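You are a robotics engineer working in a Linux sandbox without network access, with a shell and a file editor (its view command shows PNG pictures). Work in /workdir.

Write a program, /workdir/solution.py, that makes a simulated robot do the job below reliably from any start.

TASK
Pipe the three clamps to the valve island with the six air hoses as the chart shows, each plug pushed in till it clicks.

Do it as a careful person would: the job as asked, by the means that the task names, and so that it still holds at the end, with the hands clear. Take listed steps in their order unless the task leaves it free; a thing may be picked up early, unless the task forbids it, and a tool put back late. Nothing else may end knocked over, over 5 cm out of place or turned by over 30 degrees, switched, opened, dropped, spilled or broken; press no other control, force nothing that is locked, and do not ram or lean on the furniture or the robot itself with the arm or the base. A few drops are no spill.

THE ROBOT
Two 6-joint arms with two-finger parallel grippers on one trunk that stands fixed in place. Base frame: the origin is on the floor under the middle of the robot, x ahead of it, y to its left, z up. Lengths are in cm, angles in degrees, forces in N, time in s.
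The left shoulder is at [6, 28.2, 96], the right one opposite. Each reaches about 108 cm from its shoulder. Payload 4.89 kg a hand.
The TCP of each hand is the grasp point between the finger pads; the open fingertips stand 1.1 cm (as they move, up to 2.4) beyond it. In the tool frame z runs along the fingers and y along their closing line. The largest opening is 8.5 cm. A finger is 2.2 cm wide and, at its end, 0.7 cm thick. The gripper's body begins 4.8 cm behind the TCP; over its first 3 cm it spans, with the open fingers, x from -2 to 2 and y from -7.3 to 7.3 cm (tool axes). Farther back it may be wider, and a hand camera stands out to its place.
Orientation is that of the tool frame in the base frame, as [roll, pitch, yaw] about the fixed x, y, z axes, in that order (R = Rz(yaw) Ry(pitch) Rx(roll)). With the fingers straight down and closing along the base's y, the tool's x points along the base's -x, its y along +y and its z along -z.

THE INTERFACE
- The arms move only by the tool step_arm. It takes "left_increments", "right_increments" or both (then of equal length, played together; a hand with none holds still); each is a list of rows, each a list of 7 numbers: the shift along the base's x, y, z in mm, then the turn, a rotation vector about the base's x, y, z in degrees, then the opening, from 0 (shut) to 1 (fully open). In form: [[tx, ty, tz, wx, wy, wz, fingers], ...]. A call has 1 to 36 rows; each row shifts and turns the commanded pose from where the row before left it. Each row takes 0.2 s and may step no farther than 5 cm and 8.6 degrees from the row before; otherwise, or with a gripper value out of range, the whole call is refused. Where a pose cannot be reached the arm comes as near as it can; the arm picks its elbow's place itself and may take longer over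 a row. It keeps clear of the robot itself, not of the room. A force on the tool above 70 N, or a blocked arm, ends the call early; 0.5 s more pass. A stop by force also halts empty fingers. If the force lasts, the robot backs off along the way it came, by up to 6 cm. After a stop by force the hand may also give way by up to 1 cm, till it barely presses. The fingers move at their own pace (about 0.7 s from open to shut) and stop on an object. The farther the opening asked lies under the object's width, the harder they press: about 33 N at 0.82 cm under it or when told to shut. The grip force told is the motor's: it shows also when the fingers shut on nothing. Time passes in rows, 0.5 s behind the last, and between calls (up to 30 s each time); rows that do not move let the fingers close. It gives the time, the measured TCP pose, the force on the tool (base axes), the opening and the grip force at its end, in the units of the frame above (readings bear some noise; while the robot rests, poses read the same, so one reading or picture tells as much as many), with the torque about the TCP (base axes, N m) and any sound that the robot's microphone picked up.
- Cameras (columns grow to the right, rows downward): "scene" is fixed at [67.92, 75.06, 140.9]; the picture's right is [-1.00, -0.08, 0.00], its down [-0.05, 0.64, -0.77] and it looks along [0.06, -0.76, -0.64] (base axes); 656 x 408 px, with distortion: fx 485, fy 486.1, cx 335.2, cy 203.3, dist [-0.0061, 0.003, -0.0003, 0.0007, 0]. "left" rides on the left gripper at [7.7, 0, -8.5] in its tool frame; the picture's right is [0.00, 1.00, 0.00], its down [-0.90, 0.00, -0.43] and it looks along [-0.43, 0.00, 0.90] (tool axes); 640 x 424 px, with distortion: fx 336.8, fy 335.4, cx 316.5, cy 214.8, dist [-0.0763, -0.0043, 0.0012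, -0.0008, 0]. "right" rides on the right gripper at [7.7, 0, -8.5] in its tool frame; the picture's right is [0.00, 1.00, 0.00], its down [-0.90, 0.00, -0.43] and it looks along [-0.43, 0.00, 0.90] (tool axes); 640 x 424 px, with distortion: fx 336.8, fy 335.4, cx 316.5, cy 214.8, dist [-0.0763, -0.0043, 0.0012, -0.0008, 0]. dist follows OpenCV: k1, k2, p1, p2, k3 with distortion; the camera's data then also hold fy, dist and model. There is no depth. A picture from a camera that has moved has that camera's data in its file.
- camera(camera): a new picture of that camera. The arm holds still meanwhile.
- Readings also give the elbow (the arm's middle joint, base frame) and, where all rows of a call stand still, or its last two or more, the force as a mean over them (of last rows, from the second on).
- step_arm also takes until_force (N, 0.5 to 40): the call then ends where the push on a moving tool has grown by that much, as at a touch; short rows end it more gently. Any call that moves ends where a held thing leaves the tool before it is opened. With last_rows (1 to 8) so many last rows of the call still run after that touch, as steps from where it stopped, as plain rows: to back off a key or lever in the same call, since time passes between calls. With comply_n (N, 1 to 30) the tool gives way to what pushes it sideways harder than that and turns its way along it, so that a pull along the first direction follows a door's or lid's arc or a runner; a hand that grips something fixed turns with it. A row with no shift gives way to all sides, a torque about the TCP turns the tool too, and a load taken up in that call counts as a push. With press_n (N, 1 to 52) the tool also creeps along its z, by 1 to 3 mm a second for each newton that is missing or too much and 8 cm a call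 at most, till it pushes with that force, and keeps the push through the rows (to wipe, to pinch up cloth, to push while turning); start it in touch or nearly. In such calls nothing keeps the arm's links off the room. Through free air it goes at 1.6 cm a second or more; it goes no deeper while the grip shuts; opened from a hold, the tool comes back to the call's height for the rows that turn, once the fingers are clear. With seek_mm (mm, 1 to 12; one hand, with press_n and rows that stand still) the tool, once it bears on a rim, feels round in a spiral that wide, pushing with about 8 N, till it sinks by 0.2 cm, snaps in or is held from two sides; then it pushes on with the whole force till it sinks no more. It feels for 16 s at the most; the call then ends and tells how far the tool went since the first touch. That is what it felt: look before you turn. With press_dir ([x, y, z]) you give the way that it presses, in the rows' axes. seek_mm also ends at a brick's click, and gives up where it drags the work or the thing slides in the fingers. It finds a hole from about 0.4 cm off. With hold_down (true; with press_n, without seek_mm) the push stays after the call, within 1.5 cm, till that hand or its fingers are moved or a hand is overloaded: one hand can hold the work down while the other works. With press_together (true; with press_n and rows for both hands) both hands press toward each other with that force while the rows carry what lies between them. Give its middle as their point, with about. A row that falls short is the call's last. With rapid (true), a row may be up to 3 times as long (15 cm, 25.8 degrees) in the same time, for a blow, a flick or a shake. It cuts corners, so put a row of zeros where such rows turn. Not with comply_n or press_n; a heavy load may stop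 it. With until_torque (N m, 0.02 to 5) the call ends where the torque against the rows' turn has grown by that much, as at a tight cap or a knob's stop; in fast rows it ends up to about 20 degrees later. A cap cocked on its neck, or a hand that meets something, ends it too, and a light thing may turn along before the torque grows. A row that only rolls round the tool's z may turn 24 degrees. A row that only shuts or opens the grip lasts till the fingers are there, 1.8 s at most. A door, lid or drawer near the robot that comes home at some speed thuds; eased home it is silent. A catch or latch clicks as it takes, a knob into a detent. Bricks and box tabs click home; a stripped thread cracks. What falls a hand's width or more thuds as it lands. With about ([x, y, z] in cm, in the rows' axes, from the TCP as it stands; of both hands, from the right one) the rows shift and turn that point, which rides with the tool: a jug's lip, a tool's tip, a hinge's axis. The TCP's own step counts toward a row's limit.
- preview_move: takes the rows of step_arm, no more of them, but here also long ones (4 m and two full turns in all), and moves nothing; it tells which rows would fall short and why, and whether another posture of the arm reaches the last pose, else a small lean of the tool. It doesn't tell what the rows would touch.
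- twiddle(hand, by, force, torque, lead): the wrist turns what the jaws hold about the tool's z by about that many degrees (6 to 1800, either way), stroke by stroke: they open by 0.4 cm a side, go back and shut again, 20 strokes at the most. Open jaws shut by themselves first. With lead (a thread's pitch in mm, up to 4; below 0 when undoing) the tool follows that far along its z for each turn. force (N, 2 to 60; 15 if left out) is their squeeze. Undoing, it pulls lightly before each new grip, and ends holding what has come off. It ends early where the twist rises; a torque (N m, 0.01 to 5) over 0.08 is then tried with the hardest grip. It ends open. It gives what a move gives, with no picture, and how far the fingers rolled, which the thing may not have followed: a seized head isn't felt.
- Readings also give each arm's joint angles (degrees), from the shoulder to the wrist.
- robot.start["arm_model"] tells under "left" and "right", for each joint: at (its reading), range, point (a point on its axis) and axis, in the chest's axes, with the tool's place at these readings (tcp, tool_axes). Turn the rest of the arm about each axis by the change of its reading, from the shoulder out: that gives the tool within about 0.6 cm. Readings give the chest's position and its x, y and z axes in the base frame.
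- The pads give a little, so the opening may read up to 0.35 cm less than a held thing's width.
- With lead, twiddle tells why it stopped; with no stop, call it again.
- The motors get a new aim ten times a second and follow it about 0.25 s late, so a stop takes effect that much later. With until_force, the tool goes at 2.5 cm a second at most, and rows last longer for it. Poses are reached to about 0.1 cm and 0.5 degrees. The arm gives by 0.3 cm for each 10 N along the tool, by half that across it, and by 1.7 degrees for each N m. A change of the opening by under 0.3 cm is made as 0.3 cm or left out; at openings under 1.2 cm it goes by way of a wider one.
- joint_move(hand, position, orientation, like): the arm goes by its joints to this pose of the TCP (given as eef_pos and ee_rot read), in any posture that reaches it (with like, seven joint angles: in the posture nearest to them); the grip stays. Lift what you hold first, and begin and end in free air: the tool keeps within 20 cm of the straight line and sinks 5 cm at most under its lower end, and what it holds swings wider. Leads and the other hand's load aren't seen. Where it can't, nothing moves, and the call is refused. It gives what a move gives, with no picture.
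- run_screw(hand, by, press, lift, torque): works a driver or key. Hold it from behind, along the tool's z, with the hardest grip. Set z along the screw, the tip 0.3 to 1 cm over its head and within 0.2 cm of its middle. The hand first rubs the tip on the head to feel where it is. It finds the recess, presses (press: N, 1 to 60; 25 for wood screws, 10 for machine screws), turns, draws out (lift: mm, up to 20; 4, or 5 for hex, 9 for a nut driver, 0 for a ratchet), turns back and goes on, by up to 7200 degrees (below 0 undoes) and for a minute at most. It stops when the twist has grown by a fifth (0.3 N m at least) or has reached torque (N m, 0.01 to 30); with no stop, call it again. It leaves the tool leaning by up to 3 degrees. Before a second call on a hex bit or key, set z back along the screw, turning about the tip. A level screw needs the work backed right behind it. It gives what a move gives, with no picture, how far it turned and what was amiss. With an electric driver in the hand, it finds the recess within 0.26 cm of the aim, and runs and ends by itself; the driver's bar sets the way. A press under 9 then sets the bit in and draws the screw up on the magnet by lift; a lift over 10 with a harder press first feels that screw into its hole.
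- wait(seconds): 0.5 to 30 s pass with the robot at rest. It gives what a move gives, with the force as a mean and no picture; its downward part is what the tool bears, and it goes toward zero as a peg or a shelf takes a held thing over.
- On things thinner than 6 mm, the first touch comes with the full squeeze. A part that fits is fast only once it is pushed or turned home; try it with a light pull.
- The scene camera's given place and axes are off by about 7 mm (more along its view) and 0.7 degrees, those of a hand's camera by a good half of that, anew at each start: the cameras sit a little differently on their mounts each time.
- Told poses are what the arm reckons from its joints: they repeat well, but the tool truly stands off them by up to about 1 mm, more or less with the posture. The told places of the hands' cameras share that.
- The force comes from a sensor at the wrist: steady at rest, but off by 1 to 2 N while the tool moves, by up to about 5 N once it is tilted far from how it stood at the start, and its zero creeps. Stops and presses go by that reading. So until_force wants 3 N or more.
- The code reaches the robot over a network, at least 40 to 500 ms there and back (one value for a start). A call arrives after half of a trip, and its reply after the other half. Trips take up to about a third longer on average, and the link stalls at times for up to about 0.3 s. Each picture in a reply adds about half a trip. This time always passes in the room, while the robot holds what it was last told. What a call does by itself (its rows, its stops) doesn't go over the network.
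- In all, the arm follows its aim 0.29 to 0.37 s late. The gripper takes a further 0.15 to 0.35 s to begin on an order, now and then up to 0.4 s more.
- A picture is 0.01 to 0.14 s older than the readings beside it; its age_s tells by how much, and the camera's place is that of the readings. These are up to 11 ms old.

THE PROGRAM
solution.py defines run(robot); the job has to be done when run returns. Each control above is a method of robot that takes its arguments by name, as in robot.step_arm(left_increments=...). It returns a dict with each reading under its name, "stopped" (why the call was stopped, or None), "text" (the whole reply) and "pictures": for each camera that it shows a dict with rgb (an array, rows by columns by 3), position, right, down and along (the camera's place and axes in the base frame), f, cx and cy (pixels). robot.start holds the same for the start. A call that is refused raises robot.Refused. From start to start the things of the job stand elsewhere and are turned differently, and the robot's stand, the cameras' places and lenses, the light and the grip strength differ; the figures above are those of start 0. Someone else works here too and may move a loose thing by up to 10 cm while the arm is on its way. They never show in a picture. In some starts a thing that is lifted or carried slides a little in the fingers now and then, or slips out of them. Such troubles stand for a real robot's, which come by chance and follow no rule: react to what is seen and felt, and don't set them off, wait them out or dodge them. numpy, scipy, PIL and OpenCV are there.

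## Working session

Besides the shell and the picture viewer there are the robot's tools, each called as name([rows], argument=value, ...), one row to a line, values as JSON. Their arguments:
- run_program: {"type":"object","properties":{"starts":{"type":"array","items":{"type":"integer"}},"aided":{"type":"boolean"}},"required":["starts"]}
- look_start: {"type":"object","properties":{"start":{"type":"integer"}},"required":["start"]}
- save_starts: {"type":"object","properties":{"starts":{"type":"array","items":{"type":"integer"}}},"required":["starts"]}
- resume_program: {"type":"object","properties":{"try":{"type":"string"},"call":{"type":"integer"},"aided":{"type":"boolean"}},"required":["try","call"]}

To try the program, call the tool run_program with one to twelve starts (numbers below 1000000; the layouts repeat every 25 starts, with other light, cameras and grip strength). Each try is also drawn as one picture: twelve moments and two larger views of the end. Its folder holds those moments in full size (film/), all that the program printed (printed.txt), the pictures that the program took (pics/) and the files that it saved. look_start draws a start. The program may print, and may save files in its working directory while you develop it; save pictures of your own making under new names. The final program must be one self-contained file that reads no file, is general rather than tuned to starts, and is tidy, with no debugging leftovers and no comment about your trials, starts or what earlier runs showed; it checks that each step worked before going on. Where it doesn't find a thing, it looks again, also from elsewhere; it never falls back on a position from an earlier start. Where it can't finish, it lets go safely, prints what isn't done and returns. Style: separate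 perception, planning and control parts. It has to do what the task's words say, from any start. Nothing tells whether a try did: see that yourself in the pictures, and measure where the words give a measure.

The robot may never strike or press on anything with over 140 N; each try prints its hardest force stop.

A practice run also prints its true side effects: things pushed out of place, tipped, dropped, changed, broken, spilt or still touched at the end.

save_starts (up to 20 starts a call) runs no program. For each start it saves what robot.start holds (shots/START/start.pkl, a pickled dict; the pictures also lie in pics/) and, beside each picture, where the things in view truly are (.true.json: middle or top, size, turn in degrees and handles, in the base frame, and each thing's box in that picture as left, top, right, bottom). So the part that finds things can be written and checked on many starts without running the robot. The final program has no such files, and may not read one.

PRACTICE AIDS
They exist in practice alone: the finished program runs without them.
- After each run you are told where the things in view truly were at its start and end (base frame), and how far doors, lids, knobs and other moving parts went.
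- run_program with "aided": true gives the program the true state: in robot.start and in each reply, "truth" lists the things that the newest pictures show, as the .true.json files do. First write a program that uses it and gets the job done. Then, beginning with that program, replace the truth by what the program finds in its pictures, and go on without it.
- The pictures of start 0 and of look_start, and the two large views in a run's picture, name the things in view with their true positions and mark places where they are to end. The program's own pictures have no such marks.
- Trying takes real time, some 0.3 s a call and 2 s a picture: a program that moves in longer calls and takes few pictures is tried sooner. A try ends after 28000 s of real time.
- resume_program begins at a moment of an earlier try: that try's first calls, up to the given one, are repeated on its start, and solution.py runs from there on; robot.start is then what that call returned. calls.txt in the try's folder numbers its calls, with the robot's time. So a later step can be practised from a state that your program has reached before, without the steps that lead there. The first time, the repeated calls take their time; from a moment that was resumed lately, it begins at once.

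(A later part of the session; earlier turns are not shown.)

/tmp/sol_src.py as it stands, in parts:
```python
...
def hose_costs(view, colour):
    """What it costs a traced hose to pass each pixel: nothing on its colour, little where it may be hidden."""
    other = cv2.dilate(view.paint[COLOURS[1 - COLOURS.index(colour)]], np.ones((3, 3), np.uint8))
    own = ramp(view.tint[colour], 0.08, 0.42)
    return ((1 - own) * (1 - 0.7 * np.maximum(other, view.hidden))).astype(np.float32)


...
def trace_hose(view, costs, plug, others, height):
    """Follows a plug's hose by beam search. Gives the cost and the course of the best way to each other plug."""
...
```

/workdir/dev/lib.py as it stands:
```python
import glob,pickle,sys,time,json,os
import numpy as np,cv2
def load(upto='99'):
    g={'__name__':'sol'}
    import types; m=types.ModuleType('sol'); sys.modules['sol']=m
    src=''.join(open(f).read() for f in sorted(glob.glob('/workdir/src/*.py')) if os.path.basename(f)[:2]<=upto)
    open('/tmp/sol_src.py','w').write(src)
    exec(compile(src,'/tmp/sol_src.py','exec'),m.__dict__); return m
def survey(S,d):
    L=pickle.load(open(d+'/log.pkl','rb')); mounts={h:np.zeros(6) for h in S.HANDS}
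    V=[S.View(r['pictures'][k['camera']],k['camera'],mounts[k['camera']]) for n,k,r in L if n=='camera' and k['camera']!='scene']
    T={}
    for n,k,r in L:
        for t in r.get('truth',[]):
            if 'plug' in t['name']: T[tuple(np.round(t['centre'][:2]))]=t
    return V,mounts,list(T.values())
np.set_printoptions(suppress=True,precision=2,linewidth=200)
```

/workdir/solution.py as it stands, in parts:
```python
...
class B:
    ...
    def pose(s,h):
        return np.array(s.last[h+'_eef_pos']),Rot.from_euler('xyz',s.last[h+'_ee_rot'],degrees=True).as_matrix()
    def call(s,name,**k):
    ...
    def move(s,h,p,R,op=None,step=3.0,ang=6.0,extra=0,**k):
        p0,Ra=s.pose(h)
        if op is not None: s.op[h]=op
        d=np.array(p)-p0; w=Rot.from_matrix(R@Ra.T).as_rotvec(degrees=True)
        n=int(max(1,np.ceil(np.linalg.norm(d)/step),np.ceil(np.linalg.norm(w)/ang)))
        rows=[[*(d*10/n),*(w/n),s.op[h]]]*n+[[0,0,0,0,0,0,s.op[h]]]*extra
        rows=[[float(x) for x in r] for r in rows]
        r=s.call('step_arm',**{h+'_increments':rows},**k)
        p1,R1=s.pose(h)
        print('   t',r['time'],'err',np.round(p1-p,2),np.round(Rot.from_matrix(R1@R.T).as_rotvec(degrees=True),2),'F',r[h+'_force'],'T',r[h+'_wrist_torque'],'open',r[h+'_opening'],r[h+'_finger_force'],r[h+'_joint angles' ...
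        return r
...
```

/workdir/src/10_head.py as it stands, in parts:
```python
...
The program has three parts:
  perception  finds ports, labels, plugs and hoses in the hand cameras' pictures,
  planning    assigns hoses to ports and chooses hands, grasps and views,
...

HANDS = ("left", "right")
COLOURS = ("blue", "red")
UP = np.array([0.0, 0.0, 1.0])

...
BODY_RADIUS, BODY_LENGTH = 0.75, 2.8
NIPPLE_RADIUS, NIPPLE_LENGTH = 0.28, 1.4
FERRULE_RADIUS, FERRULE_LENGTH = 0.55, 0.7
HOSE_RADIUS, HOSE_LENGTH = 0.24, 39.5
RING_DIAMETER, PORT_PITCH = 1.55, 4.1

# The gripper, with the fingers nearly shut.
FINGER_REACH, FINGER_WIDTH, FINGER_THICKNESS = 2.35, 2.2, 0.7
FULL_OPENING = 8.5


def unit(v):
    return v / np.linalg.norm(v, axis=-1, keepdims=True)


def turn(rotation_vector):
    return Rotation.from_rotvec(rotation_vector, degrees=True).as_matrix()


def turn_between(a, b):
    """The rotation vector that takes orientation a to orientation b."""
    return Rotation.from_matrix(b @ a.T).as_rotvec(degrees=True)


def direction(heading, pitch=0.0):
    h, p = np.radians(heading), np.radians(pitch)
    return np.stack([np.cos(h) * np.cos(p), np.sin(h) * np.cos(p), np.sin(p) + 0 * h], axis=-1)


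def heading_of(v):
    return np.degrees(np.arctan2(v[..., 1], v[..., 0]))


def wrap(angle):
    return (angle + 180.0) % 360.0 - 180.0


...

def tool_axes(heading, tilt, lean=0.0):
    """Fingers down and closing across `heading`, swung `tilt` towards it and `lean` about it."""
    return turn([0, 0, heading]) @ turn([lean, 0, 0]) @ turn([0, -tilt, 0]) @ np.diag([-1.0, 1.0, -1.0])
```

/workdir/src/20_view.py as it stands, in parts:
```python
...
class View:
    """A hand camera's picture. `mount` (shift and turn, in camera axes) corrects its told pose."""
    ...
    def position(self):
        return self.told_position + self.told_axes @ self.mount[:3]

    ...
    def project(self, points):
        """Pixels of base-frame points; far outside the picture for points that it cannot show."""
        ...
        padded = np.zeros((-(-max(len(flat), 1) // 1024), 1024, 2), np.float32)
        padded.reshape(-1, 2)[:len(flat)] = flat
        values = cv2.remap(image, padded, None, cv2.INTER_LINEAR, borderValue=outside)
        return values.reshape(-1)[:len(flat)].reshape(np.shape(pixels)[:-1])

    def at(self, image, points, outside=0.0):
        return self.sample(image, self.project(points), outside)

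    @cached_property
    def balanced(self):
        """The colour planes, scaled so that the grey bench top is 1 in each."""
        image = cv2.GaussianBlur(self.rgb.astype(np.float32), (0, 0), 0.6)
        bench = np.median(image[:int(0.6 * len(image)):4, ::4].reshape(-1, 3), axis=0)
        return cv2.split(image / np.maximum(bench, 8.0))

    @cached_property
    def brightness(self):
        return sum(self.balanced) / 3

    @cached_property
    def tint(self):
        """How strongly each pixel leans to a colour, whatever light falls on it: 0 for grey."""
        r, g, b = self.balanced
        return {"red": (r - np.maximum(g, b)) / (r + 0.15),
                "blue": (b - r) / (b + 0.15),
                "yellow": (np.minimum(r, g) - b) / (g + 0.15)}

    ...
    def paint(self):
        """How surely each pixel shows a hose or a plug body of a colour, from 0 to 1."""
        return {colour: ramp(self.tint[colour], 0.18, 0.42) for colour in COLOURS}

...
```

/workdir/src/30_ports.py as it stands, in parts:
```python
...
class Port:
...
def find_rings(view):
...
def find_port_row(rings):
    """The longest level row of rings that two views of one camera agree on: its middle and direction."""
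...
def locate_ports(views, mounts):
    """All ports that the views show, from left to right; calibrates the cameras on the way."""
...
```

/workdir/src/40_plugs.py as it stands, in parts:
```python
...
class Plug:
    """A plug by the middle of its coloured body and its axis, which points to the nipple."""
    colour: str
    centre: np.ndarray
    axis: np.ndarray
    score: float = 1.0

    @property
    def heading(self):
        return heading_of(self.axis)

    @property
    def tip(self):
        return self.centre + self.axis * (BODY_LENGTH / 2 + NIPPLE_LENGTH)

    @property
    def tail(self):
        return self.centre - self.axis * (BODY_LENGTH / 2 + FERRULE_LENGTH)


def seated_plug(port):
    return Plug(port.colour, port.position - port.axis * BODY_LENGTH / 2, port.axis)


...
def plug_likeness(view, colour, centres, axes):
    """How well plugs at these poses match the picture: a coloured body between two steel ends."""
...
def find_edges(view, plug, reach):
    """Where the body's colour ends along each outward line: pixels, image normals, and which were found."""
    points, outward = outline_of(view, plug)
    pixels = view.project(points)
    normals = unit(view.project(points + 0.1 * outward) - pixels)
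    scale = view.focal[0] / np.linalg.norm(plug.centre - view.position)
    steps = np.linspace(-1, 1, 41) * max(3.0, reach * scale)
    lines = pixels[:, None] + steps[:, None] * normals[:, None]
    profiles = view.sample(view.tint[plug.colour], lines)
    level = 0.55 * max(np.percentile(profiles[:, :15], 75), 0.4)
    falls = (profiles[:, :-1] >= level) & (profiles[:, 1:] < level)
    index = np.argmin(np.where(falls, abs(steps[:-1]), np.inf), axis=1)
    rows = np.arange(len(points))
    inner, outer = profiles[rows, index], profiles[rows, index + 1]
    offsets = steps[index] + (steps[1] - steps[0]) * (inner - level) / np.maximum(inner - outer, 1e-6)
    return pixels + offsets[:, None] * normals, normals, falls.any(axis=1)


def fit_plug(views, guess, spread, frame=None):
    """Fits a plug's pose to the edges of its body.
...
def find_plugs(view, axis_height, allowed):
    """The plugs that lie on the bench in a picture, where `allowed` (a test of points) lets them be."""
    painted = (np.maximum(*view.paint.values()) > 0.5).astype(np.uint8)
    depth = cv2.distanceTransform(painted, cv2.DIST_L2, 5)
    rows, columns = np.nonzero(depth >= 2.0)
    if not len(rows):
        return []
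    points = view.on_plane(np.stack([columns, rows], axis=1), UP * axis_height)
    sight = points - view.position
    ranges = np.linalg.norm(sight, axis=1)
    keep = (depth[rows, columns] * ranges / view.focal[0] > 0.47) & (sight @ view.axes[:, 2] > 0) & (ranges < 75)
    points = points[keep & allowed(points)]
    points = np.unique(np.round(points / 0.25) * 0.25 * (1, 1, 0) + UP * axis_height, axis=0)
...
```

View /workdir/v/a.png

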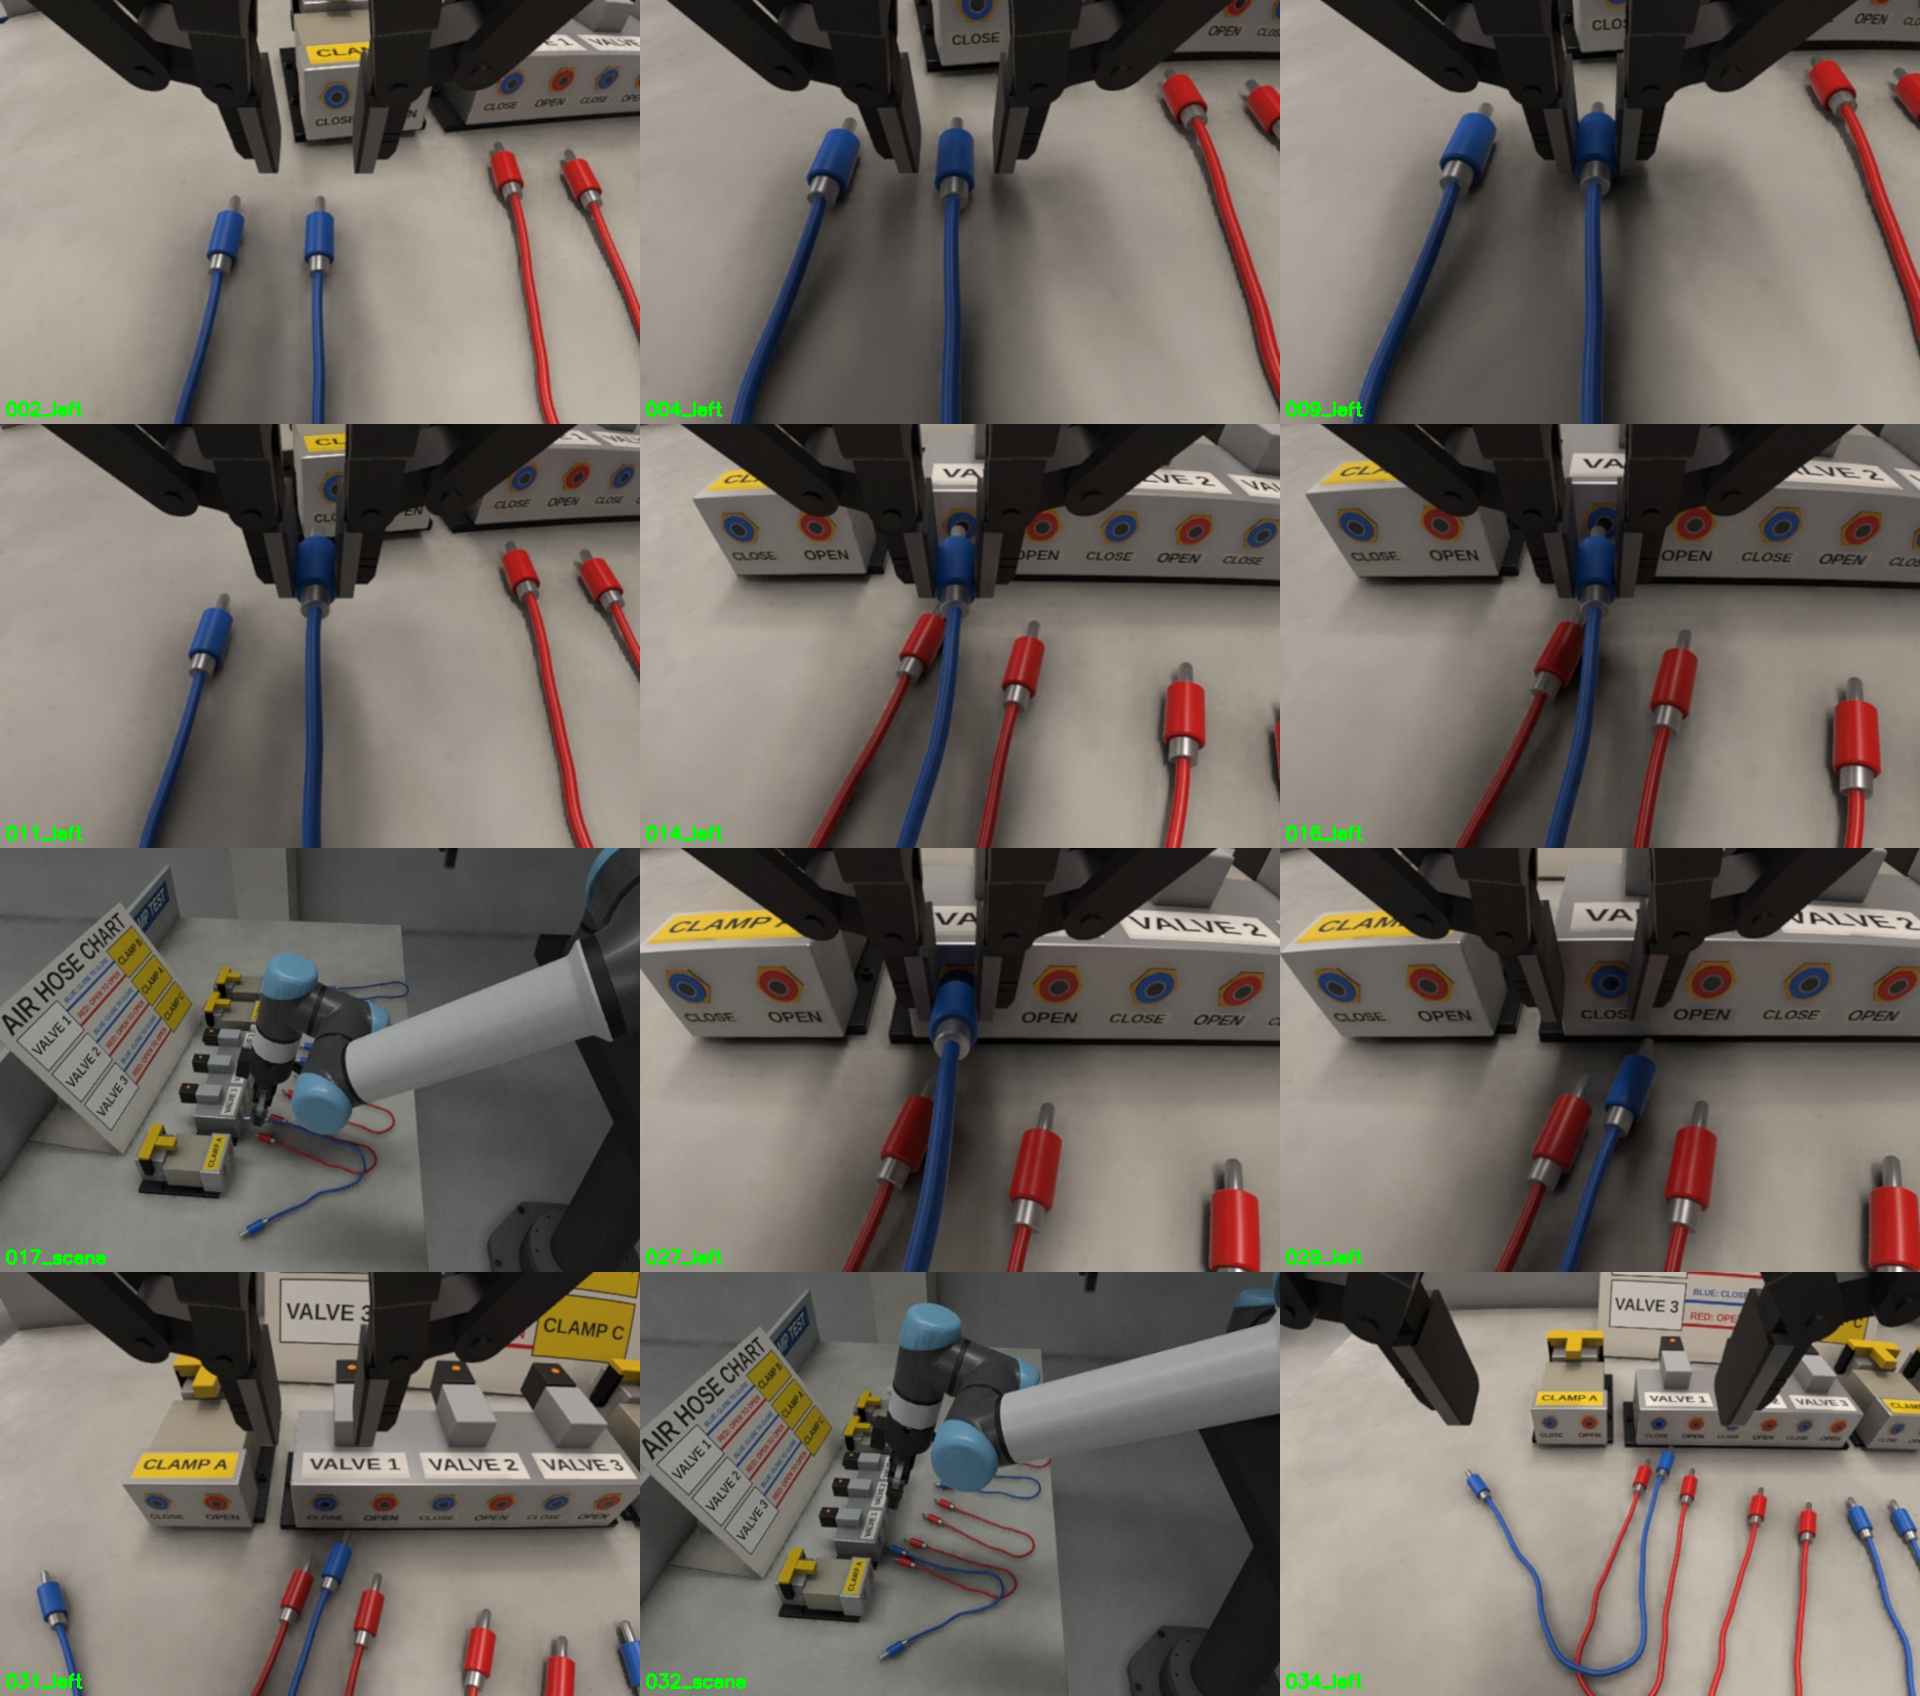

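```bash
cd /workdir && python3 - <<'EOF'
import re
p='src/10_head.py'; s=open(p).read()
s=s.replace("HOSE_RADIUS, HOSE_LENGTH = 0.24, 39.5","HOSE_RADIUS, HOSE_LENGTH = 0.24, 40.5")
s=s.replace('''RING_DIAMETER, PORT_PITCH = 1.55, 4.1
''','''RING_DIAMETER, PORT_PITCH = 1.55, 4.1
PORT_COUNT, PLUGS_PER_COLOUR = 12, 6
''')
s=s.replace('''FULL_OPENING = 8.5
''','''FULL_OPENING = 8.5
CAMERA_PLACE = np.array([7.7, 0.0, -8.5])
''')
s=s.replace('''HANDS = ("left", "right")
''','''HANDS = ("left", "right")
SIDE = {"left": 1.0, "right": -1.0}
''')
s=s.replace('''def tool_axes(heading, tilt, lean=0.0):
    """Fingers down and closing across `heading`, swung `tilt` towards it and `lean` about it."""
    return turn([0, 0, heading]) @ turn([lean, 0, 0]) @ turn([0, -tilt, 0]) @ np.diag([-1.0, 1.0, -1.0])
''','''def tool_axes(heading, tilt, lean=0.0):
    """Fingers down and closing across `heading`, swung `tilt` towards it and `lean` about it."""
    return turn([0, 0, heading]) @ turn([lean, 0, 0]) @ turn([0, -tilt, 0]) @ np.diag([-1.0, 1.0, -1.0])


@dataclass
class Pose:
    position: np.ndarray
    axes: np.ndarray

    def moved(self, shift):
        return Pose(self.position + shift, self.axes)
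''')
open(p,'w').write(s)
p='src/20_view.py'; s=open(p).read()
s=s.replace('''    @cached_property
    def balanced(self):''','''    def shows(self, points):
        return self.at(self.hidden, points, outside=1.0) < 0.5

    @cached_property
    def balanced(self):''')
s=s.replace('''    @cached_property
    def hidden(self):''','''    @cached_property
    def painted(self):
        return np.maximum(*self.paint.values())

    @cached_property
    def hidden(self):''')
open(p,'w').write(s)
p='src/30_ports.py'; s=open(p).read()
s=s.rstrip('\n')+'''


def find_fall(profiles, steps, level):
    """Along each profile, the step nearest to zero at which it falls below `level`, and whether it does."""
    falls = (profiles[:, :-1] >= level) & (profiles[:, 1:] < level)
    index = np.argmin(np.where(falls, abs(steps[:-1]), np.inf), axis=1)
    rows = np.arange(len(profiles))
    inner, outer = profiles[rows, index], profiles[rows, index + 1]
    return steps[index] + (steps[1] - steps[0]) * (inner - level) / np.maximum(inner - outer, 1e-6), falls.any(axis=1)


def sight_port(view, port):
    """Where a close picture puts a free port on its block's face; its known place if the collar is hidden."""
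    angles = np.linspace(0, 2 * np.pi, 32, endpoint=False)
    plane = np.array([np.cross(UP, port.axis), UP])
    outward = np.column_stack([np.cos(angles), np.sin(angles)])
    steps = np.linspace(-0.3, 0.3, 31)
    shift = np.zeros(2)
    for _ in range(2):
        lines = port.position + (shift + outward[:, None] * (RING_DIAMETER / 2 + steps)[:, None]) @ plane
        profiles = view.at(view.tint[port.colour], lines)
        inside, outside = np.percentile(profiles[:, :12], 80), max(np.median(profiles[:, 22:]), 0.0)
        offsets, found = find_fall(profiles, steps, (inside + outside) / 2)
        if found.sum() < 14 or inside - outside < 0.12:
            return port.position
        fit = least_squares(lambda x: np.append(outward[found] @ x[:2] + x[2] - offsets[found], x[2] / 2),
                            np.zeros(3), loss="cauchy", f_scale=0.03)
        shift += fit.x[:2]
    return port.position + shift @ plane


'''
open(p,'w').write(s)
p='src/40_plugs.py'; s=open(p).read()
s=s.replace('''    level = 0.55 * max(np.percentile(profiles[:, :15], 75), 0.4)
    falls = (profiles[:, :-1] >= level) & (profiles[:, 1:] < level)
    index = np.argmin(np.where(falls, abs(steps[:-1]), np.inf), axis=1)
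    rows = np.arange(len(points))
    inner, outer = profiles[rows, index], profiles[rows, index + 1]
    offsets = steps[index] + (steps[1] - steps[0]) * (inner - level) / np.maximum(inner - outer, 1e-6)
    return pixels + offsets[:, None] * normals, normals, falls.any(axis=1)
''','''    offsets, found = find_fall(profiles, steps, 0.55 * max(np.percentile(profiles[:, :15], 75), 0.4))
    return pixels + offsets[:, None] * normals, normals, found
''')
s=s.replace('''    score: float = 1.0

''','''    score: float = 1.0
    port: Port = None

''')
s=s.replace('''    painted = (np.maximum(*view.paint.values()) > 0.5).astype(np.uint8)
    depth = cv2.distanceTransform(painted, cv2.DIST_L2, 5)
''','''    depth = cv2.distanceTransform((view.painted > 0.5).astype(np.uint8), cv2.DIST_L2, 5)
''')
s=s.rstrip('\n')+'''


def find_held_plug(view, expected, tool):
    """The plug between the fingers, which may have slid or swung from where it was gripped; None if it is gone."""
    hinge = tool.axes[:, 1]
    frame = np.column_stack([expected.axis, hinge, np.cross(expected.axis, hinge)])
    plug = fit_plug([view], expected, (0.25, 0.15, 0.08, 1.5, 3.0), frame)
    if plug.score > 0.75:
        return plug
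    ahead, up, swing = (grid.ravel() for grid in np.meshgrid(
        np.arange(-1.5, 1.6, 0.15), np.arange(-0.6, 0.7, 0.15), np.arange(-40, 41, 5.0)))
    centres = expected.centre + np.column_stack([ahead, 0 * ahead, up]) @ frame.T
    axes = turn(swing[:, None] * hinge) @ expected.axis
    scores = plug_likeness(view, expected.colour, centres, axes) - 0.03 * np.hypot(ahead, up) - 0.001 * abs(swing)
    best = scores.argmax()
    plug = fit_plug([view], Plug(expected.colour, centres[best], axes[best]), (0.3, 0.15, 0.3, 1.5, 8.0), frame)
    return plug if plug.score > 0.55 else None


def find_bench_height(views, row, allowed):
    """The height of the bench top, from the plugs that lie on it, seen in two pictures."""
    depth, lateral = np.meshgrid(np.arange(-30, -3, 0.3), np.arange(-30, 30, 0.15))
    heights = row.origin[2] - np.arange(0.5, 9.0, 0.15)
    agreement = [np.prod([view.at(view.painted, row.point(depth, lateral, height)) for view in views], axis=0).sum()
                 for height in heights]
    rough = heights[np.argmax(agreement)] + BODY_RADIUS - HOSE_RADIUS
    fits = [fit_plug(views, plug, (0.5, 0.5, 0.5, 8.0, 0.01))
            for view in views for plug in find_plugs(view, rough, allowed)]
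    heights = [plug.centre[2] for plug in fits if plug.score > 0.8]
    return np.median(heights) - BODY_RADIUS if len(heights) >= 3 else None


'''
open(p,'w').write(s)
EOF
cat > src/60_scene.py <<'EOF'
# ---- what is known of the bench ------------------------------------------------------

class Row:
    """The frame of the row of ports: depth into the blocks, and distance to the left of the row's middle."""

    def __init__(self, ports):
        self.origin = (ports[0].position + ports[-1].position) / 2
        self.axis, self.across = ports[0].axis, np.cross(UP, ports[0].axis)
        self.heading = heading_of(self.axis)
        self.half_span = (ports[0].position - self.origin) @ self.across

    def local(self, points):
        return (points - self.origin) @ self.axis, (points - self.origin) @ self.across

    def point(self, depth, lateral, height):
        return (self.origin * (1, 1, 0) + np.multiply.outer(depth, self.axis)
                + np.multiply.outer(lateral, self.across) + height * UP)


@dataclass
class Hose:
    """Two plugs that belong together, and by how much the next best pairing is worse."""
    plugs: tuple
    margin: float


def pairings(items):
    if not items:
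        yield []
    for k in range(1, len(items)):
        for rest in pairings(items[1:k] + items[k + 1:]):
            yield [(items[0], items[k])] + rest


class Scene:
    """The ports, the plugs, and the evidence of which plugs share a hose."""

    def __init__(self, ports):
        self.ports, self.row = ports, Row(ports)
        self.partner = {}
        self.bench = None
        self.plugs, self.finished, self.views = [], [], []
        self.votes, self.old_votes, self.courses = {}, {}, {}

    def loose(self):
        return [plug for plug in self.plugs if plug.port is None]

    def free_ports(self):
        return [port for port in self.ports if all(plug.port is not port for plug in self.plugs)]

    def top(self, points):
        """How high the blocks, the chart and the seated plugs stand at these places."""
        depth, lateral = self.row.local(points)
        within = abs(lateral) < self.row.half_span + 3.4
        rise = np.select([within & (depth > 10), within & (depth > 3), within & (depth > -0.3)], [30, 6, 2.4], -np.inf)
        for plug in self.plugs:
            if plug.port:
                near = (depth > -3.8) & (abs(lateral - self.row.local(plug.centre)[1]) < 1.1)
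                rise = np.where(near, np.maximum(rise, 1.0), rise)
        return self.row.origin[2] + rise

    def in_sight(self, view, points):
        """Whether nothing that is fixed stands between a camera and these places on the bench."""
        sight = view.position - points
        clear = np.ones(len(points), bool)
        for height in self.row.origin[2] + np.array([-3.0, -0.6, 0.0, 0.6, 2.0]):
            clear &= self.top(points + sight * ((height - points[:, 2]) / sight[:, 2])[:, None]) < height
        return clear

    def detect(self, views):
        """The loose plugs in these pictures, the clearest first, each once."""
        found = [(plug.score - 0.004 * np.linalg.norm(plug.centre - view.position), plug) for view in views
                 for plug in find_plugs(view, self.bench + BODY_RADIUS, lambda points: self.in_sight(view, points))]
        plugs = []
        for _, plug in sorted(found, key=lambda entry: -entry[0]):
            if plug.score > 0.56 and all(np.linalg.norm(plug.centre - other.centre) > 1.2 for other in plugs):
                plugs.append(plug)
        return plugs

    def track(self, views):
        """Brings the loose plugs up to date with these pictures. One that should show but doesn't scores 0."""
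        detected = self.detect(views)
        for colour in COLOURS:
            own = [plug for plug in self.plugs if plug.colour == colour]
            known = [plug for plug in own if plug.port is None]
            found = [plug for plug in detected if plug.colour == colour][:PLUGS_PER_COLOUR - len(own) + len(known)]
            shown = [plug for plug in known if any(view.shows(np.array([plug.tip, plug.tail])).all() for view in views)]
            for plug in shown:
                plug.score = 0.0
            for limit, candidates in ((1.2, known), (np.inf, shown)):
                gaps = np.array([[np.linalg.norm(a.centre - b.centre) for b in found] for a in candidates])
                gaps = gaps.reshape(len(candidates), len(found))
                matches = [(candidates[i], found[j]) for i, j in zip(*linear_sum_assignment(np.minimum(gaps, limit)))
                           if gaps[i, j] < limit]
                for plug, sighting in matches:
                    plug.centre, plug.axis, plug.score = sighting.centre, sighting.axis, sighting.score
                    found.remove(sighting)
                    if plug in shown:
                        shown.remove(plug)
            self.plugs += found[:PLUGS_PER_COLOUR - len(own)]

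    def unfinished(self, colour):
        return [plug for plug in self.plugs if plug.colour == colour and plug not in self.finished]

    def begin_survey(self):
        self.old_votes = {pair: 0.5 * (self.old_votes.get(pair, 0) + self.votes.get(pair, 0))
                          for pair in {*self.old_votes, *self.votes}}
        self.views, self.courses = [], {}

    def add_overviews(self, views):
        """Finds the loose plugs and traces their hoses, in these pictures and the survey's earlier ones."""
        self.views += views
        self.track(self.views)
        self.votes = {}
        for view, colour in itertools.product(self.views, COLOURS):
            plugs = [plug for plug in self.unfinished(colour) if (view.project(plug.tail) > 0).all()
                     and (view.project(plug.tail) < view.rgb.shape[1::-1]).all()]
            costs = hose_costs(view, colour)
            for k, plug in enumerate(plugs[:-1]):
                traces = trace_hose(view, costs, plug, plugs[k + 1:], self.bench + HOSE_RADIUS)
                for other, (cost, course) in zip(plugs[k + 1:], traces):
                    pair = frozenset((plug, other))
                    if 14 - cost > self.votes.get(pair, 0):
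                        self.votes[pair] = 14 - cost
                        self.courses[plug, other], self.courses[other, plug] = course, course[::-1]

    def hoses(self, colour):
        """The likeliest way to pair the plugs of the hoses that are not finished."""
        plugs = self.unfinished(colour)
        plugs += [None] * (PLUGS_PER_COLOUR - sum(plug.colour == colour for plug in self.plugs))
        ranked = sorted(((sum(self.votes.get(frozenset(pair), 0) + self.old_votes.get(frozenset(pair), 0)
                              for pair in pairs), pairs) for pairs in pairings(plugs)), key=lambda entry: -entry[0])
        best, chosen = ranked[0]
        return [Hose(pair, min((best - total for total, pairs in ranked if pair not in pairs), default=np.inf))
                for pair in chosen if None not in pair]

    def seat(self, plug, port):
        seated = seated_plug(port)
        plug.centre, plug.axis, plug.score, plug.port = seated.centre, seated.axis, 1.0, port
        for other in self.plugs:
            if other.port is self.partner[port]:
                self.finished += [plug, other]

    def unseat(self, plug):
        self.finished = [other for other in self.finished if other.port not in (plug.port, self.partner[plug.port])]
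        plug.port, plug.score = None, 0.0


EOF
cat > src/70_planning.py <<'EOF'
# ======================================================================================
# Planning
# ======================================================================================

class Kinematics:
    """One arm's joints, to tell which poses it reaches."""

    def __init__(self, model, readings):
        chest, frame = np.array(readings["chest position"]), np.array(readings["chest axes"]).T
        real = np.linalg.norm(model["axis"], axis=1) > 0.5
        self.points = np.array(model["point"])[real] @ frame.T + chest
        self.axes = unit(np.array(model["axis"])[real]) @ frame.T
        self.home, self.limits = np.array(model["at"])[real], np.array(model["range"])[real]
        self.tool = Pose(frame @ model["tcp"] + chest, frame @ np.array(model["tool_axes"]).T)

    def forward(self, angles):
        """The tool's pose at these joint angles, and how it moves for a degree of each."""
        rotation, shift, points, axes = np.eye(3), np.zeros(3), [], []
        for point, axis, step in zip(self.points, self.axes, turn(self.axes * (angles - self.home)[:, None])):
            points.append(rotation @ point + shift)
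            axes.append(rotation @ axis)
            rotation = rotation @ step
            shift = points[-1] - rotation @ point
        pose = Pose(rotation @ self.tool.position + shift, rotation @ self.tool.axes)
        return pose, np.hstack([np.radians(np.cross(axes, pose.position - points)), axes]).T

    def slack(self, target):
        """How many degrees the joints keep from their limits at a pose; 0 if it is out of reach."""
        angles = self.home
        for _ in range(40):
            pose, slope = self.forward(angles)
            error = np.append(target.position - pose.position, turn_between(pose.axes, target.axes))
            if abs(error).max() < 0.05:
                return np.minimum(angles - self.limits[:, 0], self.limits[:, 1] - angles).min()
            step = np.linalg.solve(slope.T @ slope + 1e-4 * np.eye(len(angles)), slope.T @ error)
            angles = np.clip(angles + step / max(1, abs(step).max() / 25), *self.limits.T)
        return 0.0


def camera_pose(target, distance, heading, tilt):
    """The tool's pose that shows a point from nearly above, in the part of the picture that the fingers leave free."""
    axes = tool_axes(heading, tilt)
    sight = axes @ np.array([-np.sin(np.radians(15)), 0.0, np.cos(np.radians(15))])
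    return Pose(target - distance * sight - axes @ CAMERA_PLACE, axes)


def parked_pose(scene, hand):
    return Pose(np.array([52.0, 42 * SIDE[hand], scene.bench + 34]), tool_axes(0, 0))


# ---- which plug goes where -----------------------------------------------------------

@dataclass
class Job:
    plug: Plug
    port: Port
    hose: Hose


def left_end_first(scene, hose):
    """A hose's plugs, the one first that must go to the left port if the hose is not to make a loop."""
    first, second = hose.plugs
    course = scene.courses.get((first, second))
    if course is not None:
        to_left = wrap(np.diff(heading_of(np.diff(course, axis=0)))).sum() > 0
    else:
        to_left = (first.centre - second.centre) @ scene.row.across > 0
    return (first, second) if to_left else (second, first)


def plan_jobs(scene):
    """The plugs that can be pushed in next, with their ports, in the order of preference."""
    begun, fresh = [], []
    free = scene.free_ports()
    for colour in COLOURS:
        hoses = scene.hoses(colour)
        for hose in hoses:
            for plug, mate in (hose.plugs, hose.plugs[::-1]):
                if plug.port is None and mate.port and scene.partner[mate.port] in free:
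                    begun.append(Job(plug, scene.partner[mate.port], hose))
        links = [(port, scene.partner[port]) for k, port in enumerate(free)
                 if port.colour == colour and scene.partner[port] in free[k:]]
        options = [[[Job(plug, port, hose) for plug, port in zip(left_end_first(scene, hose), link)] for link in links]
                   for hose in hoses if not any(plug.port for plug in hose.plugs)]
        if options and links:
            travel = [[sum(carry_distance(job) ** 2 for job in jobs) for jobs in row] for row in options]
            fresh += [options[i][j] for i, j in zip(*linear_sum_assignment(travel))]
    fresh.sort(key=lambda jobs: -max(job.plug.centre @ scene.row.axis for job in jobs))
    return begun + [job for jobs in fresh for job in sorted(jobs, key=carry_distance)]


def carry_distance(job):
    return np.linalg.norm(job.plug.centre - job.port.position)


# ---- grasps --------------------------------------------------------------------------

TILTS = (15.0, 5.0, 25.0)
LEAST_SLACK = 14.0


@dataclass
class Grasp:
    hand: str
    tilt: float
    pose: Pose
    opening: float
    width: float
    clutter: float = 0.0


def grip_pose(scene, point, heading, tilt, gap):
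    """The pose that puts the middle of the pads at `point`, with the fingertips `gap` above the bench."""
    axes = tool_axes(heading, tilt)
    height = scene.bench + gap + FINGER_REACH * -axes[2, 2] + FINGER_WIDTH / 2 * abs(axes[2, 0])
    return Pose(point - axes[:, 2] * (height - point[2]) / -axes[2, 2], axes)


def hand_is_clear(scene, pose, opening):
    """Whether fingers, knuckles and camera keep off the blocks and the seated plugs at a pose."""
    half = opening / 2
    boxes = [(0.0, 1.2, half + 0.8, FINGER_REACH), (0.0, 1.2, half + 1.3, 0.3), (0.0, 2.0, half + 2.8, -2.0),
             (0.0, 3.5, 6.8, -4.8), (CAMERA_PLACE[0], 2.5, 3.0, CAMERA_PLACE[2] + 1.5)]
    points = [(middle + a * x, b * y, z) for middle, x, y, z in boxes for a in (-1, 0, 1) for b in (-1, -0.5, 0.5, 1)]
    points = pose.position + np.array(points) @ pose.axes.T
    return (points[:, 2] > scene.top(points)).all()


def clutter_at(scene, view, plug, point, heading, width, opening, offset):
    """How much of the ground that the fingers need, on both sides of a thing, is taken by other things."""
    along = np.linspace(-1, 1, 15) * (FINGER_WIDTH / 2 + 0.2)
    total = 0.0
    for side in (-1, 1):
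        outer = opening / 2 + side * offset + FINGER_THICKNESS
        across = np.arange(width / 2 + 0.22, outer + 0.15, 0.08)
        points = (point * (1, 1, 0) + (scene.bench + 0.4) * UP + along[:, None, None] * direction(heading)
                  + side * across[:, None] * direction(heading + 90))
        taken = view.at(view.painted, points)
        for other in scene.loose():
            if other is not plug:
                reach = np.clip((points - other.tail) @ other.axis, 0, np.linalg.norm(other.tip - other.tail))
                taken = np.maximum(taken, np.linalg.norm(other.tail + reach[..., None] * other.axis - points, axis=-1) < 0.6)
        total += (taken * np.where(across < outer - 0.25, 1.0, 0.3)).sum() * 0.08 * (along[1] - along[0])
    return total


def plug_grasps(scene, view, plug, hand, tilt):
    """Ways to grip a plug by its body with its front end left free, the least hindered first."""
    grasps = []
    for (opening, offset), back in itertools.product(((2.7, 0), (2.2, 0), (2.7, 0.3), (2.7, -0.3)), (0.35, 0.8)):
        point = plug.centre - back * plug.axis
        pose = grip_pose(scene, point, plug.heading, tilt, 0.2).moved(offset * direction(plug.heading + 90))
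        if hand_is_clear(scene, pose, opening):
            clutter = clutter_at(scene, view, plug, point, plug.heading, 2 * BODY_RADIUS, opening, offset)
            grasps.append(Grasp(hand, tilt, pose, opening, 2 * BODY_RADIUS, clutter))
    return sorted(grasps, key=lambda grasp: round(grasp.clutter / 0.06))


def in_tool(plug, tool):
    return Plug(plug.colour, (plug.centre - tool.position) @ tool.axes, plug.axis @ tool.axes)


def in_base(held, tool):
    return Plug(held.colour, tool.position + tool.axes @ held.centre, tool.axes @ held.axis)


def placing_pose(held, centre, axis, tilt):
    """The tool's pose that brings a held plug's middle to `centre` and its axis to `axis`."""
    axes = tool_axes(heading_of(axis), tilt)
    axes = Rotation.align_vectors([axis], [axes @ held.axis])[0].as_matrix() @ axes
    return Pose(centre - axes @ held.centre, axes)


def choose_hand(scene, arms, plug, target):
    """The hand and tilt that best reach both a lying plug and its target pose, or None."""
    options = []
    for hand, tilt in itertools.product(HANDS, TILTS):
        pose = grip_pose(scene, plug.centre - 0.35 * plug.axis, plug.heading, tilt, 0.2)
        end = placing_pose(in_tool(plug, pose), target.centre, target.axis, tilt)
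        if hand_is_clear(scene, pose, 2.2) and min(SIDE[hand] * p.position[1] for p in (pose, end)) > -22:
            slack = min(arms[hand].slack(p) for p in (pose, pose.moved(8 * UP), end, end.moved(8 * UP)))
            if slack >= LEAST_SLACK:
                options.append((min(slack, 60) - 40 * (tilt != TILTS[0]), hand, tilt))
    return max(options)[1:] if options else None


EOF
cat > src/80_control.py <<'EOF'
# ======================================================================================
# Control
# ======================================================================================

class Setback(Exception):
    """A step did not work; the program looks again and goes on."""


class GiveUp(Exception):
    """The job cannot be finished."""


class Arms:
    """Moves the two arms along straight lines, and takes their cameras' pictures."""

    MAX_ROWS, MAX_TURN = 36, 8.0

    def __init__(self, robot):
        self.robot, self.readings = robot, robot.start
        self.kinematics = {hand: Kinematics(robot.start["arm_model"][hand], robot.start) for hand in HANDS}
        self.mounts = {hand: np.zeros(6) for hand in HANDS}
        self.openings = dict.fromkeys(HANDS, FULL_OPENING)
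        self.sounds = []

    def pose(self, hand):
        axes = Rotation.from_euler("xyz", self.readings[f"{hand}_ee_rot"], degrees=True).as_matrix()
        return Pose(np.array(self.readings[f"{hand}_eef_pos"], float), axes)

    def opening(self, hand):
        return self.readings[f"{hand}_opening"]

    def look(self, hand):
        return View(self.robot.camera(camera=hand)["pictures"][hand], hand, self.mounts[hand])

    def heard(self, sound):
        """Whether a sound has come since this was last asked."""
        matches = [entry for entry in self.sounds if sound in entry]
        self.sounds = [entry for entry in self.sounds if entry not in matches]
        return bool(matches)

    def rows_along(self, hand, path, step):
        rows, pose = [], self.pose(hand)
        for target in path:
            shift, rotation = target.position - pose.position, turn_between(pose.axes, target.axes)
            count = int(max(np.linalg.norm(shift) / step, np.linalg.norm(rotation) / self.MAX_TURN)) + 1
            rows += [[*(10 * shift / count), *(rotation / count)]] * count
            pose = target
        return rows

    def play(self, rows, **options):
        """Plays rows of increments, given by hand. Tells why they were stopped, or None."""
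        length = max(map(len, rows.values()))
        for first in range(0, length, self.MAX_ROWS):
            last = min(first + self.MAX_ROWS, length)
            increments = {f"{hand}_increments": [[*map(float, row), self.openings[hand] / FULL_OPENING]
                                                 for row in (own + [[0.0] * 6] * length)[first:last]]
                          for hand, own in rows.items()}
            self.readings = self.robot.step_arm(**increments, **options)
            if self.readings.get("heard"):
                self.sounds.append(str(self.readings["heard"]))
            if self.readings["stopped"]:
                return self.readings["stopped"]
        return None

    def travel(self, paths, step=4.5):
        """Moves through free air along paths of poses, given by hand."""
        stopped = self.play({hand: self.rows_along(hand, path, step) for hand, path in paths.items()})
        if stopped:
            raise Setback(stopped)

    def reach(self, hand, *path, step=4.5):
        """Moves one hand through free air, and makes sure that it arrives."""
        self.travel({hand: path}, step)
        pose = self.pose(hand)
        if (np.linalg.norm(pose.position - path[-1].position) > 0.5
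                or np.linalg.norm(turn_between(pose.axes, path[-1].axes)) > 3):
            raise Setback(f"the {hand} hand fell short of its aim")

    def feel(self, hand, target, force, step):
        """Moves a hand towards a pose until it meets a force. Tells whether it did."""
        return self.play({hand: self.rows_along(hand, [target], step)}, until_force=force) is not None

    def seek(self, hand, way, force):
        """Feels for a hole with what the hand holds, and presses it in."""
        self.play({hand: [[0.0] * 6] * 3}, press_n=force, seek_mm=4, press_dir=[float(x) for x in way])

    def grip(self, hand, opening):
        self.openings[hand] = opening
        self.play({hand: [[0.0] * 6]})


class Fitter:
    """Does the job: finds the ports, reads the chart, and then pushes in one plug after another."""

    MAX_ROUNDS = 40
    CARRY_HEIGHT = 4.5
    STANDOFF = 2.2

    def __init__(self, robot):
        self.arms = Arms(robot)
        self.scene = None
        self.setbacks = {}

    def work(self):
        self.scene = Scene(self.find_ports())
        self.read_chart()
        self.measure_bench()
        for _ in range(self.MAX_ROUNDS):
            self.survey()
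            if not self.scene.free_ports():
                return
            jobs = plan_jobs(self.scene)
            if not jobs:
                continue
            job = min(jobs, key=lambda job: self.setbacks.get(job.plug, 0) // 3)
            try:
                self.connect(job)
            except Setback as setback:
                print(f"Trying again: {setback}")
                self.setbacks[job.plug] = self.setbacks.get(job.plug, 0) + 1
                self.let_go()
        raise GiveUp("too many tries")

    # ---- looking ---------------------------------------------------------------------

    def look_from(self, poses):
        self.arms.travel({hand: [pose] for hand, pose in poses.items()})
        return [self.arms.look(hand) for hand in poses]

    def look_with_both(self, middle, spread, heading, tilt, lean=0.0):
        """Two pictures, from poses that mirror each other about a point."""
        return self.look_from({hand: Pose(middle + (0, SIDE[hand] * spread, 0),
                                          tool_axes(SIDE[hand] * heading, tilt, SIDE[hand] * lean)) for hand in HANDS})

    def find_ports(self):
        views, row = [], None
        for x, y, z, tilt in ((62, 0, 98, 40), (72, 0, 100, 15), (58, 8, 102, 25), (66, -8, 96, 30), (50, 0, 100, 35)):
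            views += self.look_with_both(np.array([x, y, z], float), 19, 0, tilt)
            row = find_port_row([ring for view in views for ring in find_rings(view)])
            if row:
                break
        else:
            raise GiveUp("the ports were not found")
        close_looks = ((-13, 0, 19, -25, 20, 0), (-12, 0, 16, 15, 20, -20), (-15, 0, 20, -10, 35, 15),
                       (-14, 6, 16, 0, 20, 0), (-14, -6, 16, 0, 20, 0), (-20, 0, 24, -10, 30, 0))
        for count, (depth, lateral, spread, heading, tilt, lean) in enumerate(close_looks, 1):
            views += self.look_with_both(row[0] + (depth, lateral, 11), spread, heading, tilt, lean)
            if count >= 3:
                ports = locate_ports(views, self.arms.mounts)
                if [port.colour for port in ports] in (list(order) * (PORT_COUNT // 2) for order in (COLOURS, COLOURS[::-1])):
                    self.port_views = views
                    return ports
        raise GiveUp("not all twelve ports were found")

    def read_chart(self):
        pass

    def measure_bench(self):
        row = self.scene.row
        for depth, spread, height in ((-20, 15, 22), (-26, 15, 26), (-16, 18, 18)):
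            views = self.look_with_both(row.point(depth, 0, row.origin[2] + height), spread, 0, 0)
            self.scene.bench = find_bench_height(views, row, lambda points: row.local(points)[0] < -3)
            if self.scene.bench is not None:
                return
        raise GiveUp("no plugs were found on the bench")

    def survey(self):
        """Looks over the bench, from more places until the next job is beyond doubt."""
        scene = self.scene
        self.arms.openings = dict.fromkeys(HANDS, FULL_OPENING)
        scene.begin_survey()
        for depth, spread, height in ((-20, 17, 36), (-29, 15, 34), (-15, 27, 30), (-18, 14, 22)):
            scene.add_overviews(self.look_with_both(scene.row.point(depth, 0, scene.bench + height), spread, 0, 0))
            jobs = plan_jobs(scene)
            if not scene.free_ports() or (len(scene.plugs) == PORT_COUNT and jobs and jobs[0].plug.score > 0
                                          and jobs[0].hose.margin > 4):
                return

    def inspect(self, hand, plug):
        """Takes a close look at a plug, with the other hand out of the way."""
        other = HANDS[1 - HANDS.index(hand)]
        poses = [camera_pose(plug.centre, 21, plug.heading, tilt) for tilt in (0, 8, 16, 24)]
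        pose = next((p for p in poses if self.arms.kinematics[hand].slack(p) >= LEAST_SLACK), poses[-1])
        self.arms.travel({hand: [pose], other: [parked_pose(self.scene, other)]})
        view = self.arms.look(hand)
        before = plug.centre
        self.scene.track([view])
        if plug.score == 0 or np.linalg.norm(plug.centre - before) > 3:
            raise Setback(f"a {plug.colour} plug is not where it was")
        return view

    # ---- handling --------------------------------------------------------------------

    def let_go(self):
        """Opens a hand that is down at the bench a little, and lifts it."""
        for hand in HANDS:
            if self.arms.openings[hand] == 0:
                self.arms.grip(hand, self.arms.opening(hand) + 1.1)
            pose = self.arms.pose(hand)
            rise = self.scene.bench + 16 - pose.position[2]
            if rise > 0:
                self.arms.play({hand: self.arms.rows_along(hand, [pose.moved(rise * UP)], 2.5)})

    def pick(self, grasp):
        arms, hand = self.arms, grasp.hand
        arms.openings[hand] = grasp.opening
        arms.reach(hand, grasp.pose.moved(8 * UP), grasp.pose.moved(2.2 * UP), step=2.5)
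        arms.feel(hand, grasp.pose, 4, 0.3)
        if arms.pose(hand).position[2] - grasp.pose.position[2] > 0.25:
            raise Setback("something lies under the fingers")
        arms.grip(hand, 0.0)
        if not -0.3 < arms.opening(hand) - grasp.width < 0.15:
            raise Setback(f"the fingers closed to {arms.opening(hand):.2f} cm")

    def connect(self, job):
        scene, arms, plug, port = self.scene, self.arms, job.plug, job.port
        choice = choose_hand(scene, arms.kinematics, plug, seated_plug(port))
        if choice is None:
            raise Setback("no hand reaches")
        hand, tilt = choice
        grasps = plug_grasps(scene, self.inspect(hand, plug), plug, hand, tilt)
        if not grasps:
            raise Setback("no grasp")
        self.pick(grasps[0])
        tool = arms.pose(hand)
        held = in_tool(plug, tool)
        held.centre[1] = 0.0
        held.axis = unit(held.axis * (1, 0, 1))
        goal = placing_pose(held, seated_plug(port).centre - (NIPPLE_LENGTH + self.STANDOFF) * port.axis, port.axis, tilt)
        high = goal.moved(self.CARRY_HEIGHT * UP)
        arms.reach(hand, tool.moved((high.position - tool.position) * UP), high, goal, step=2.0)
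        self.push_in(hand, tilt, held, port)
        scene.seat(plug, port)
        self.let_go()

    def push_in(self, hand, tilt, held, port):
        arms = self.arms
        view, tool = arms.look(hand), arms.pose(hand)
        seen = find_held_plug(view, in_base(held, tool), tool)
        if seen is None:
            raise Setback("the plug is not in the fingers")
        home = placing_pose(in_tool(seen, tool), sight_port(view, port) - port.axis * BODY_LENGTH / 2, port.axis, tilt)
        arms.reach(hand, home.moved(-(NIPPLE_LENGTH + 0.5) * port.axis), step=0.6)
        arms.heard("snap")
        arms.feel(hand, home.moved(-0.3 * port.axis), 4, 0.08)
        arms.seek(hand, port.axis, 24)
        if not arms.heard("snap"):
            raise Setback("the plug did not click")


def run(robot):
    fitter = Fitter(robot)
    try:
        fitter.work()
    except (GiveUp, Setback, robot.Refused) as reason:
        print(f"Not finished: {reason}")
EOF
cat > dev/hook.py <<'EOF'


# ================= development hook (never part of the final file) =================
import pickle as _pickle, time as _time, traceback as _tb, builtins as _bi
_LOG = []; _TXT = []
np.set_printoptions(suppress=True, precision=2, linewidth=220)
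def _say(*a):
    _TXT.append(' '.join(str(x) for x in a))
    if _LIVE: _bi.print(_TXT[-1])
_LIVE = False
def print(*a):
    _say('PRINT', *a)
def _P(p):
    return None if p is None else '%s(%.2f %.2f %.2f h%.0f p%.1f s%.2f)' % (p.colour[0], *p.centre, p.heading, np.degrees(np.arcsin(p.axis[2])), p.score)
class _Robot:
    def __init__(s, robot):
        s._r = robot; s.start = robot.start; s.Refused = robot.Refused
    def __getattr__(s, name):
        def call(**k):
            t = _time.time(); r = getattr(s._r, name)(**k)
            slim = dict(r); slim['pictures'] = {c: {a: b for a, b in p.items() if a != 'rgb'} for c, p in (r.get('pictures') or {}).items()}
            _LOG.append((name, k, slim)); n = len(_LOG)
            if name == 'camera': _say('  #%d cam %s' % (n, k['camera']))
            else:
                hs = [h for h in HANDS if h + '_increments' in k]; opt = {a: b for a, b in k.items() if 'incr' not in a and a != 'press_dir'}
                h = hs[0] if len(hs) == 1 else None
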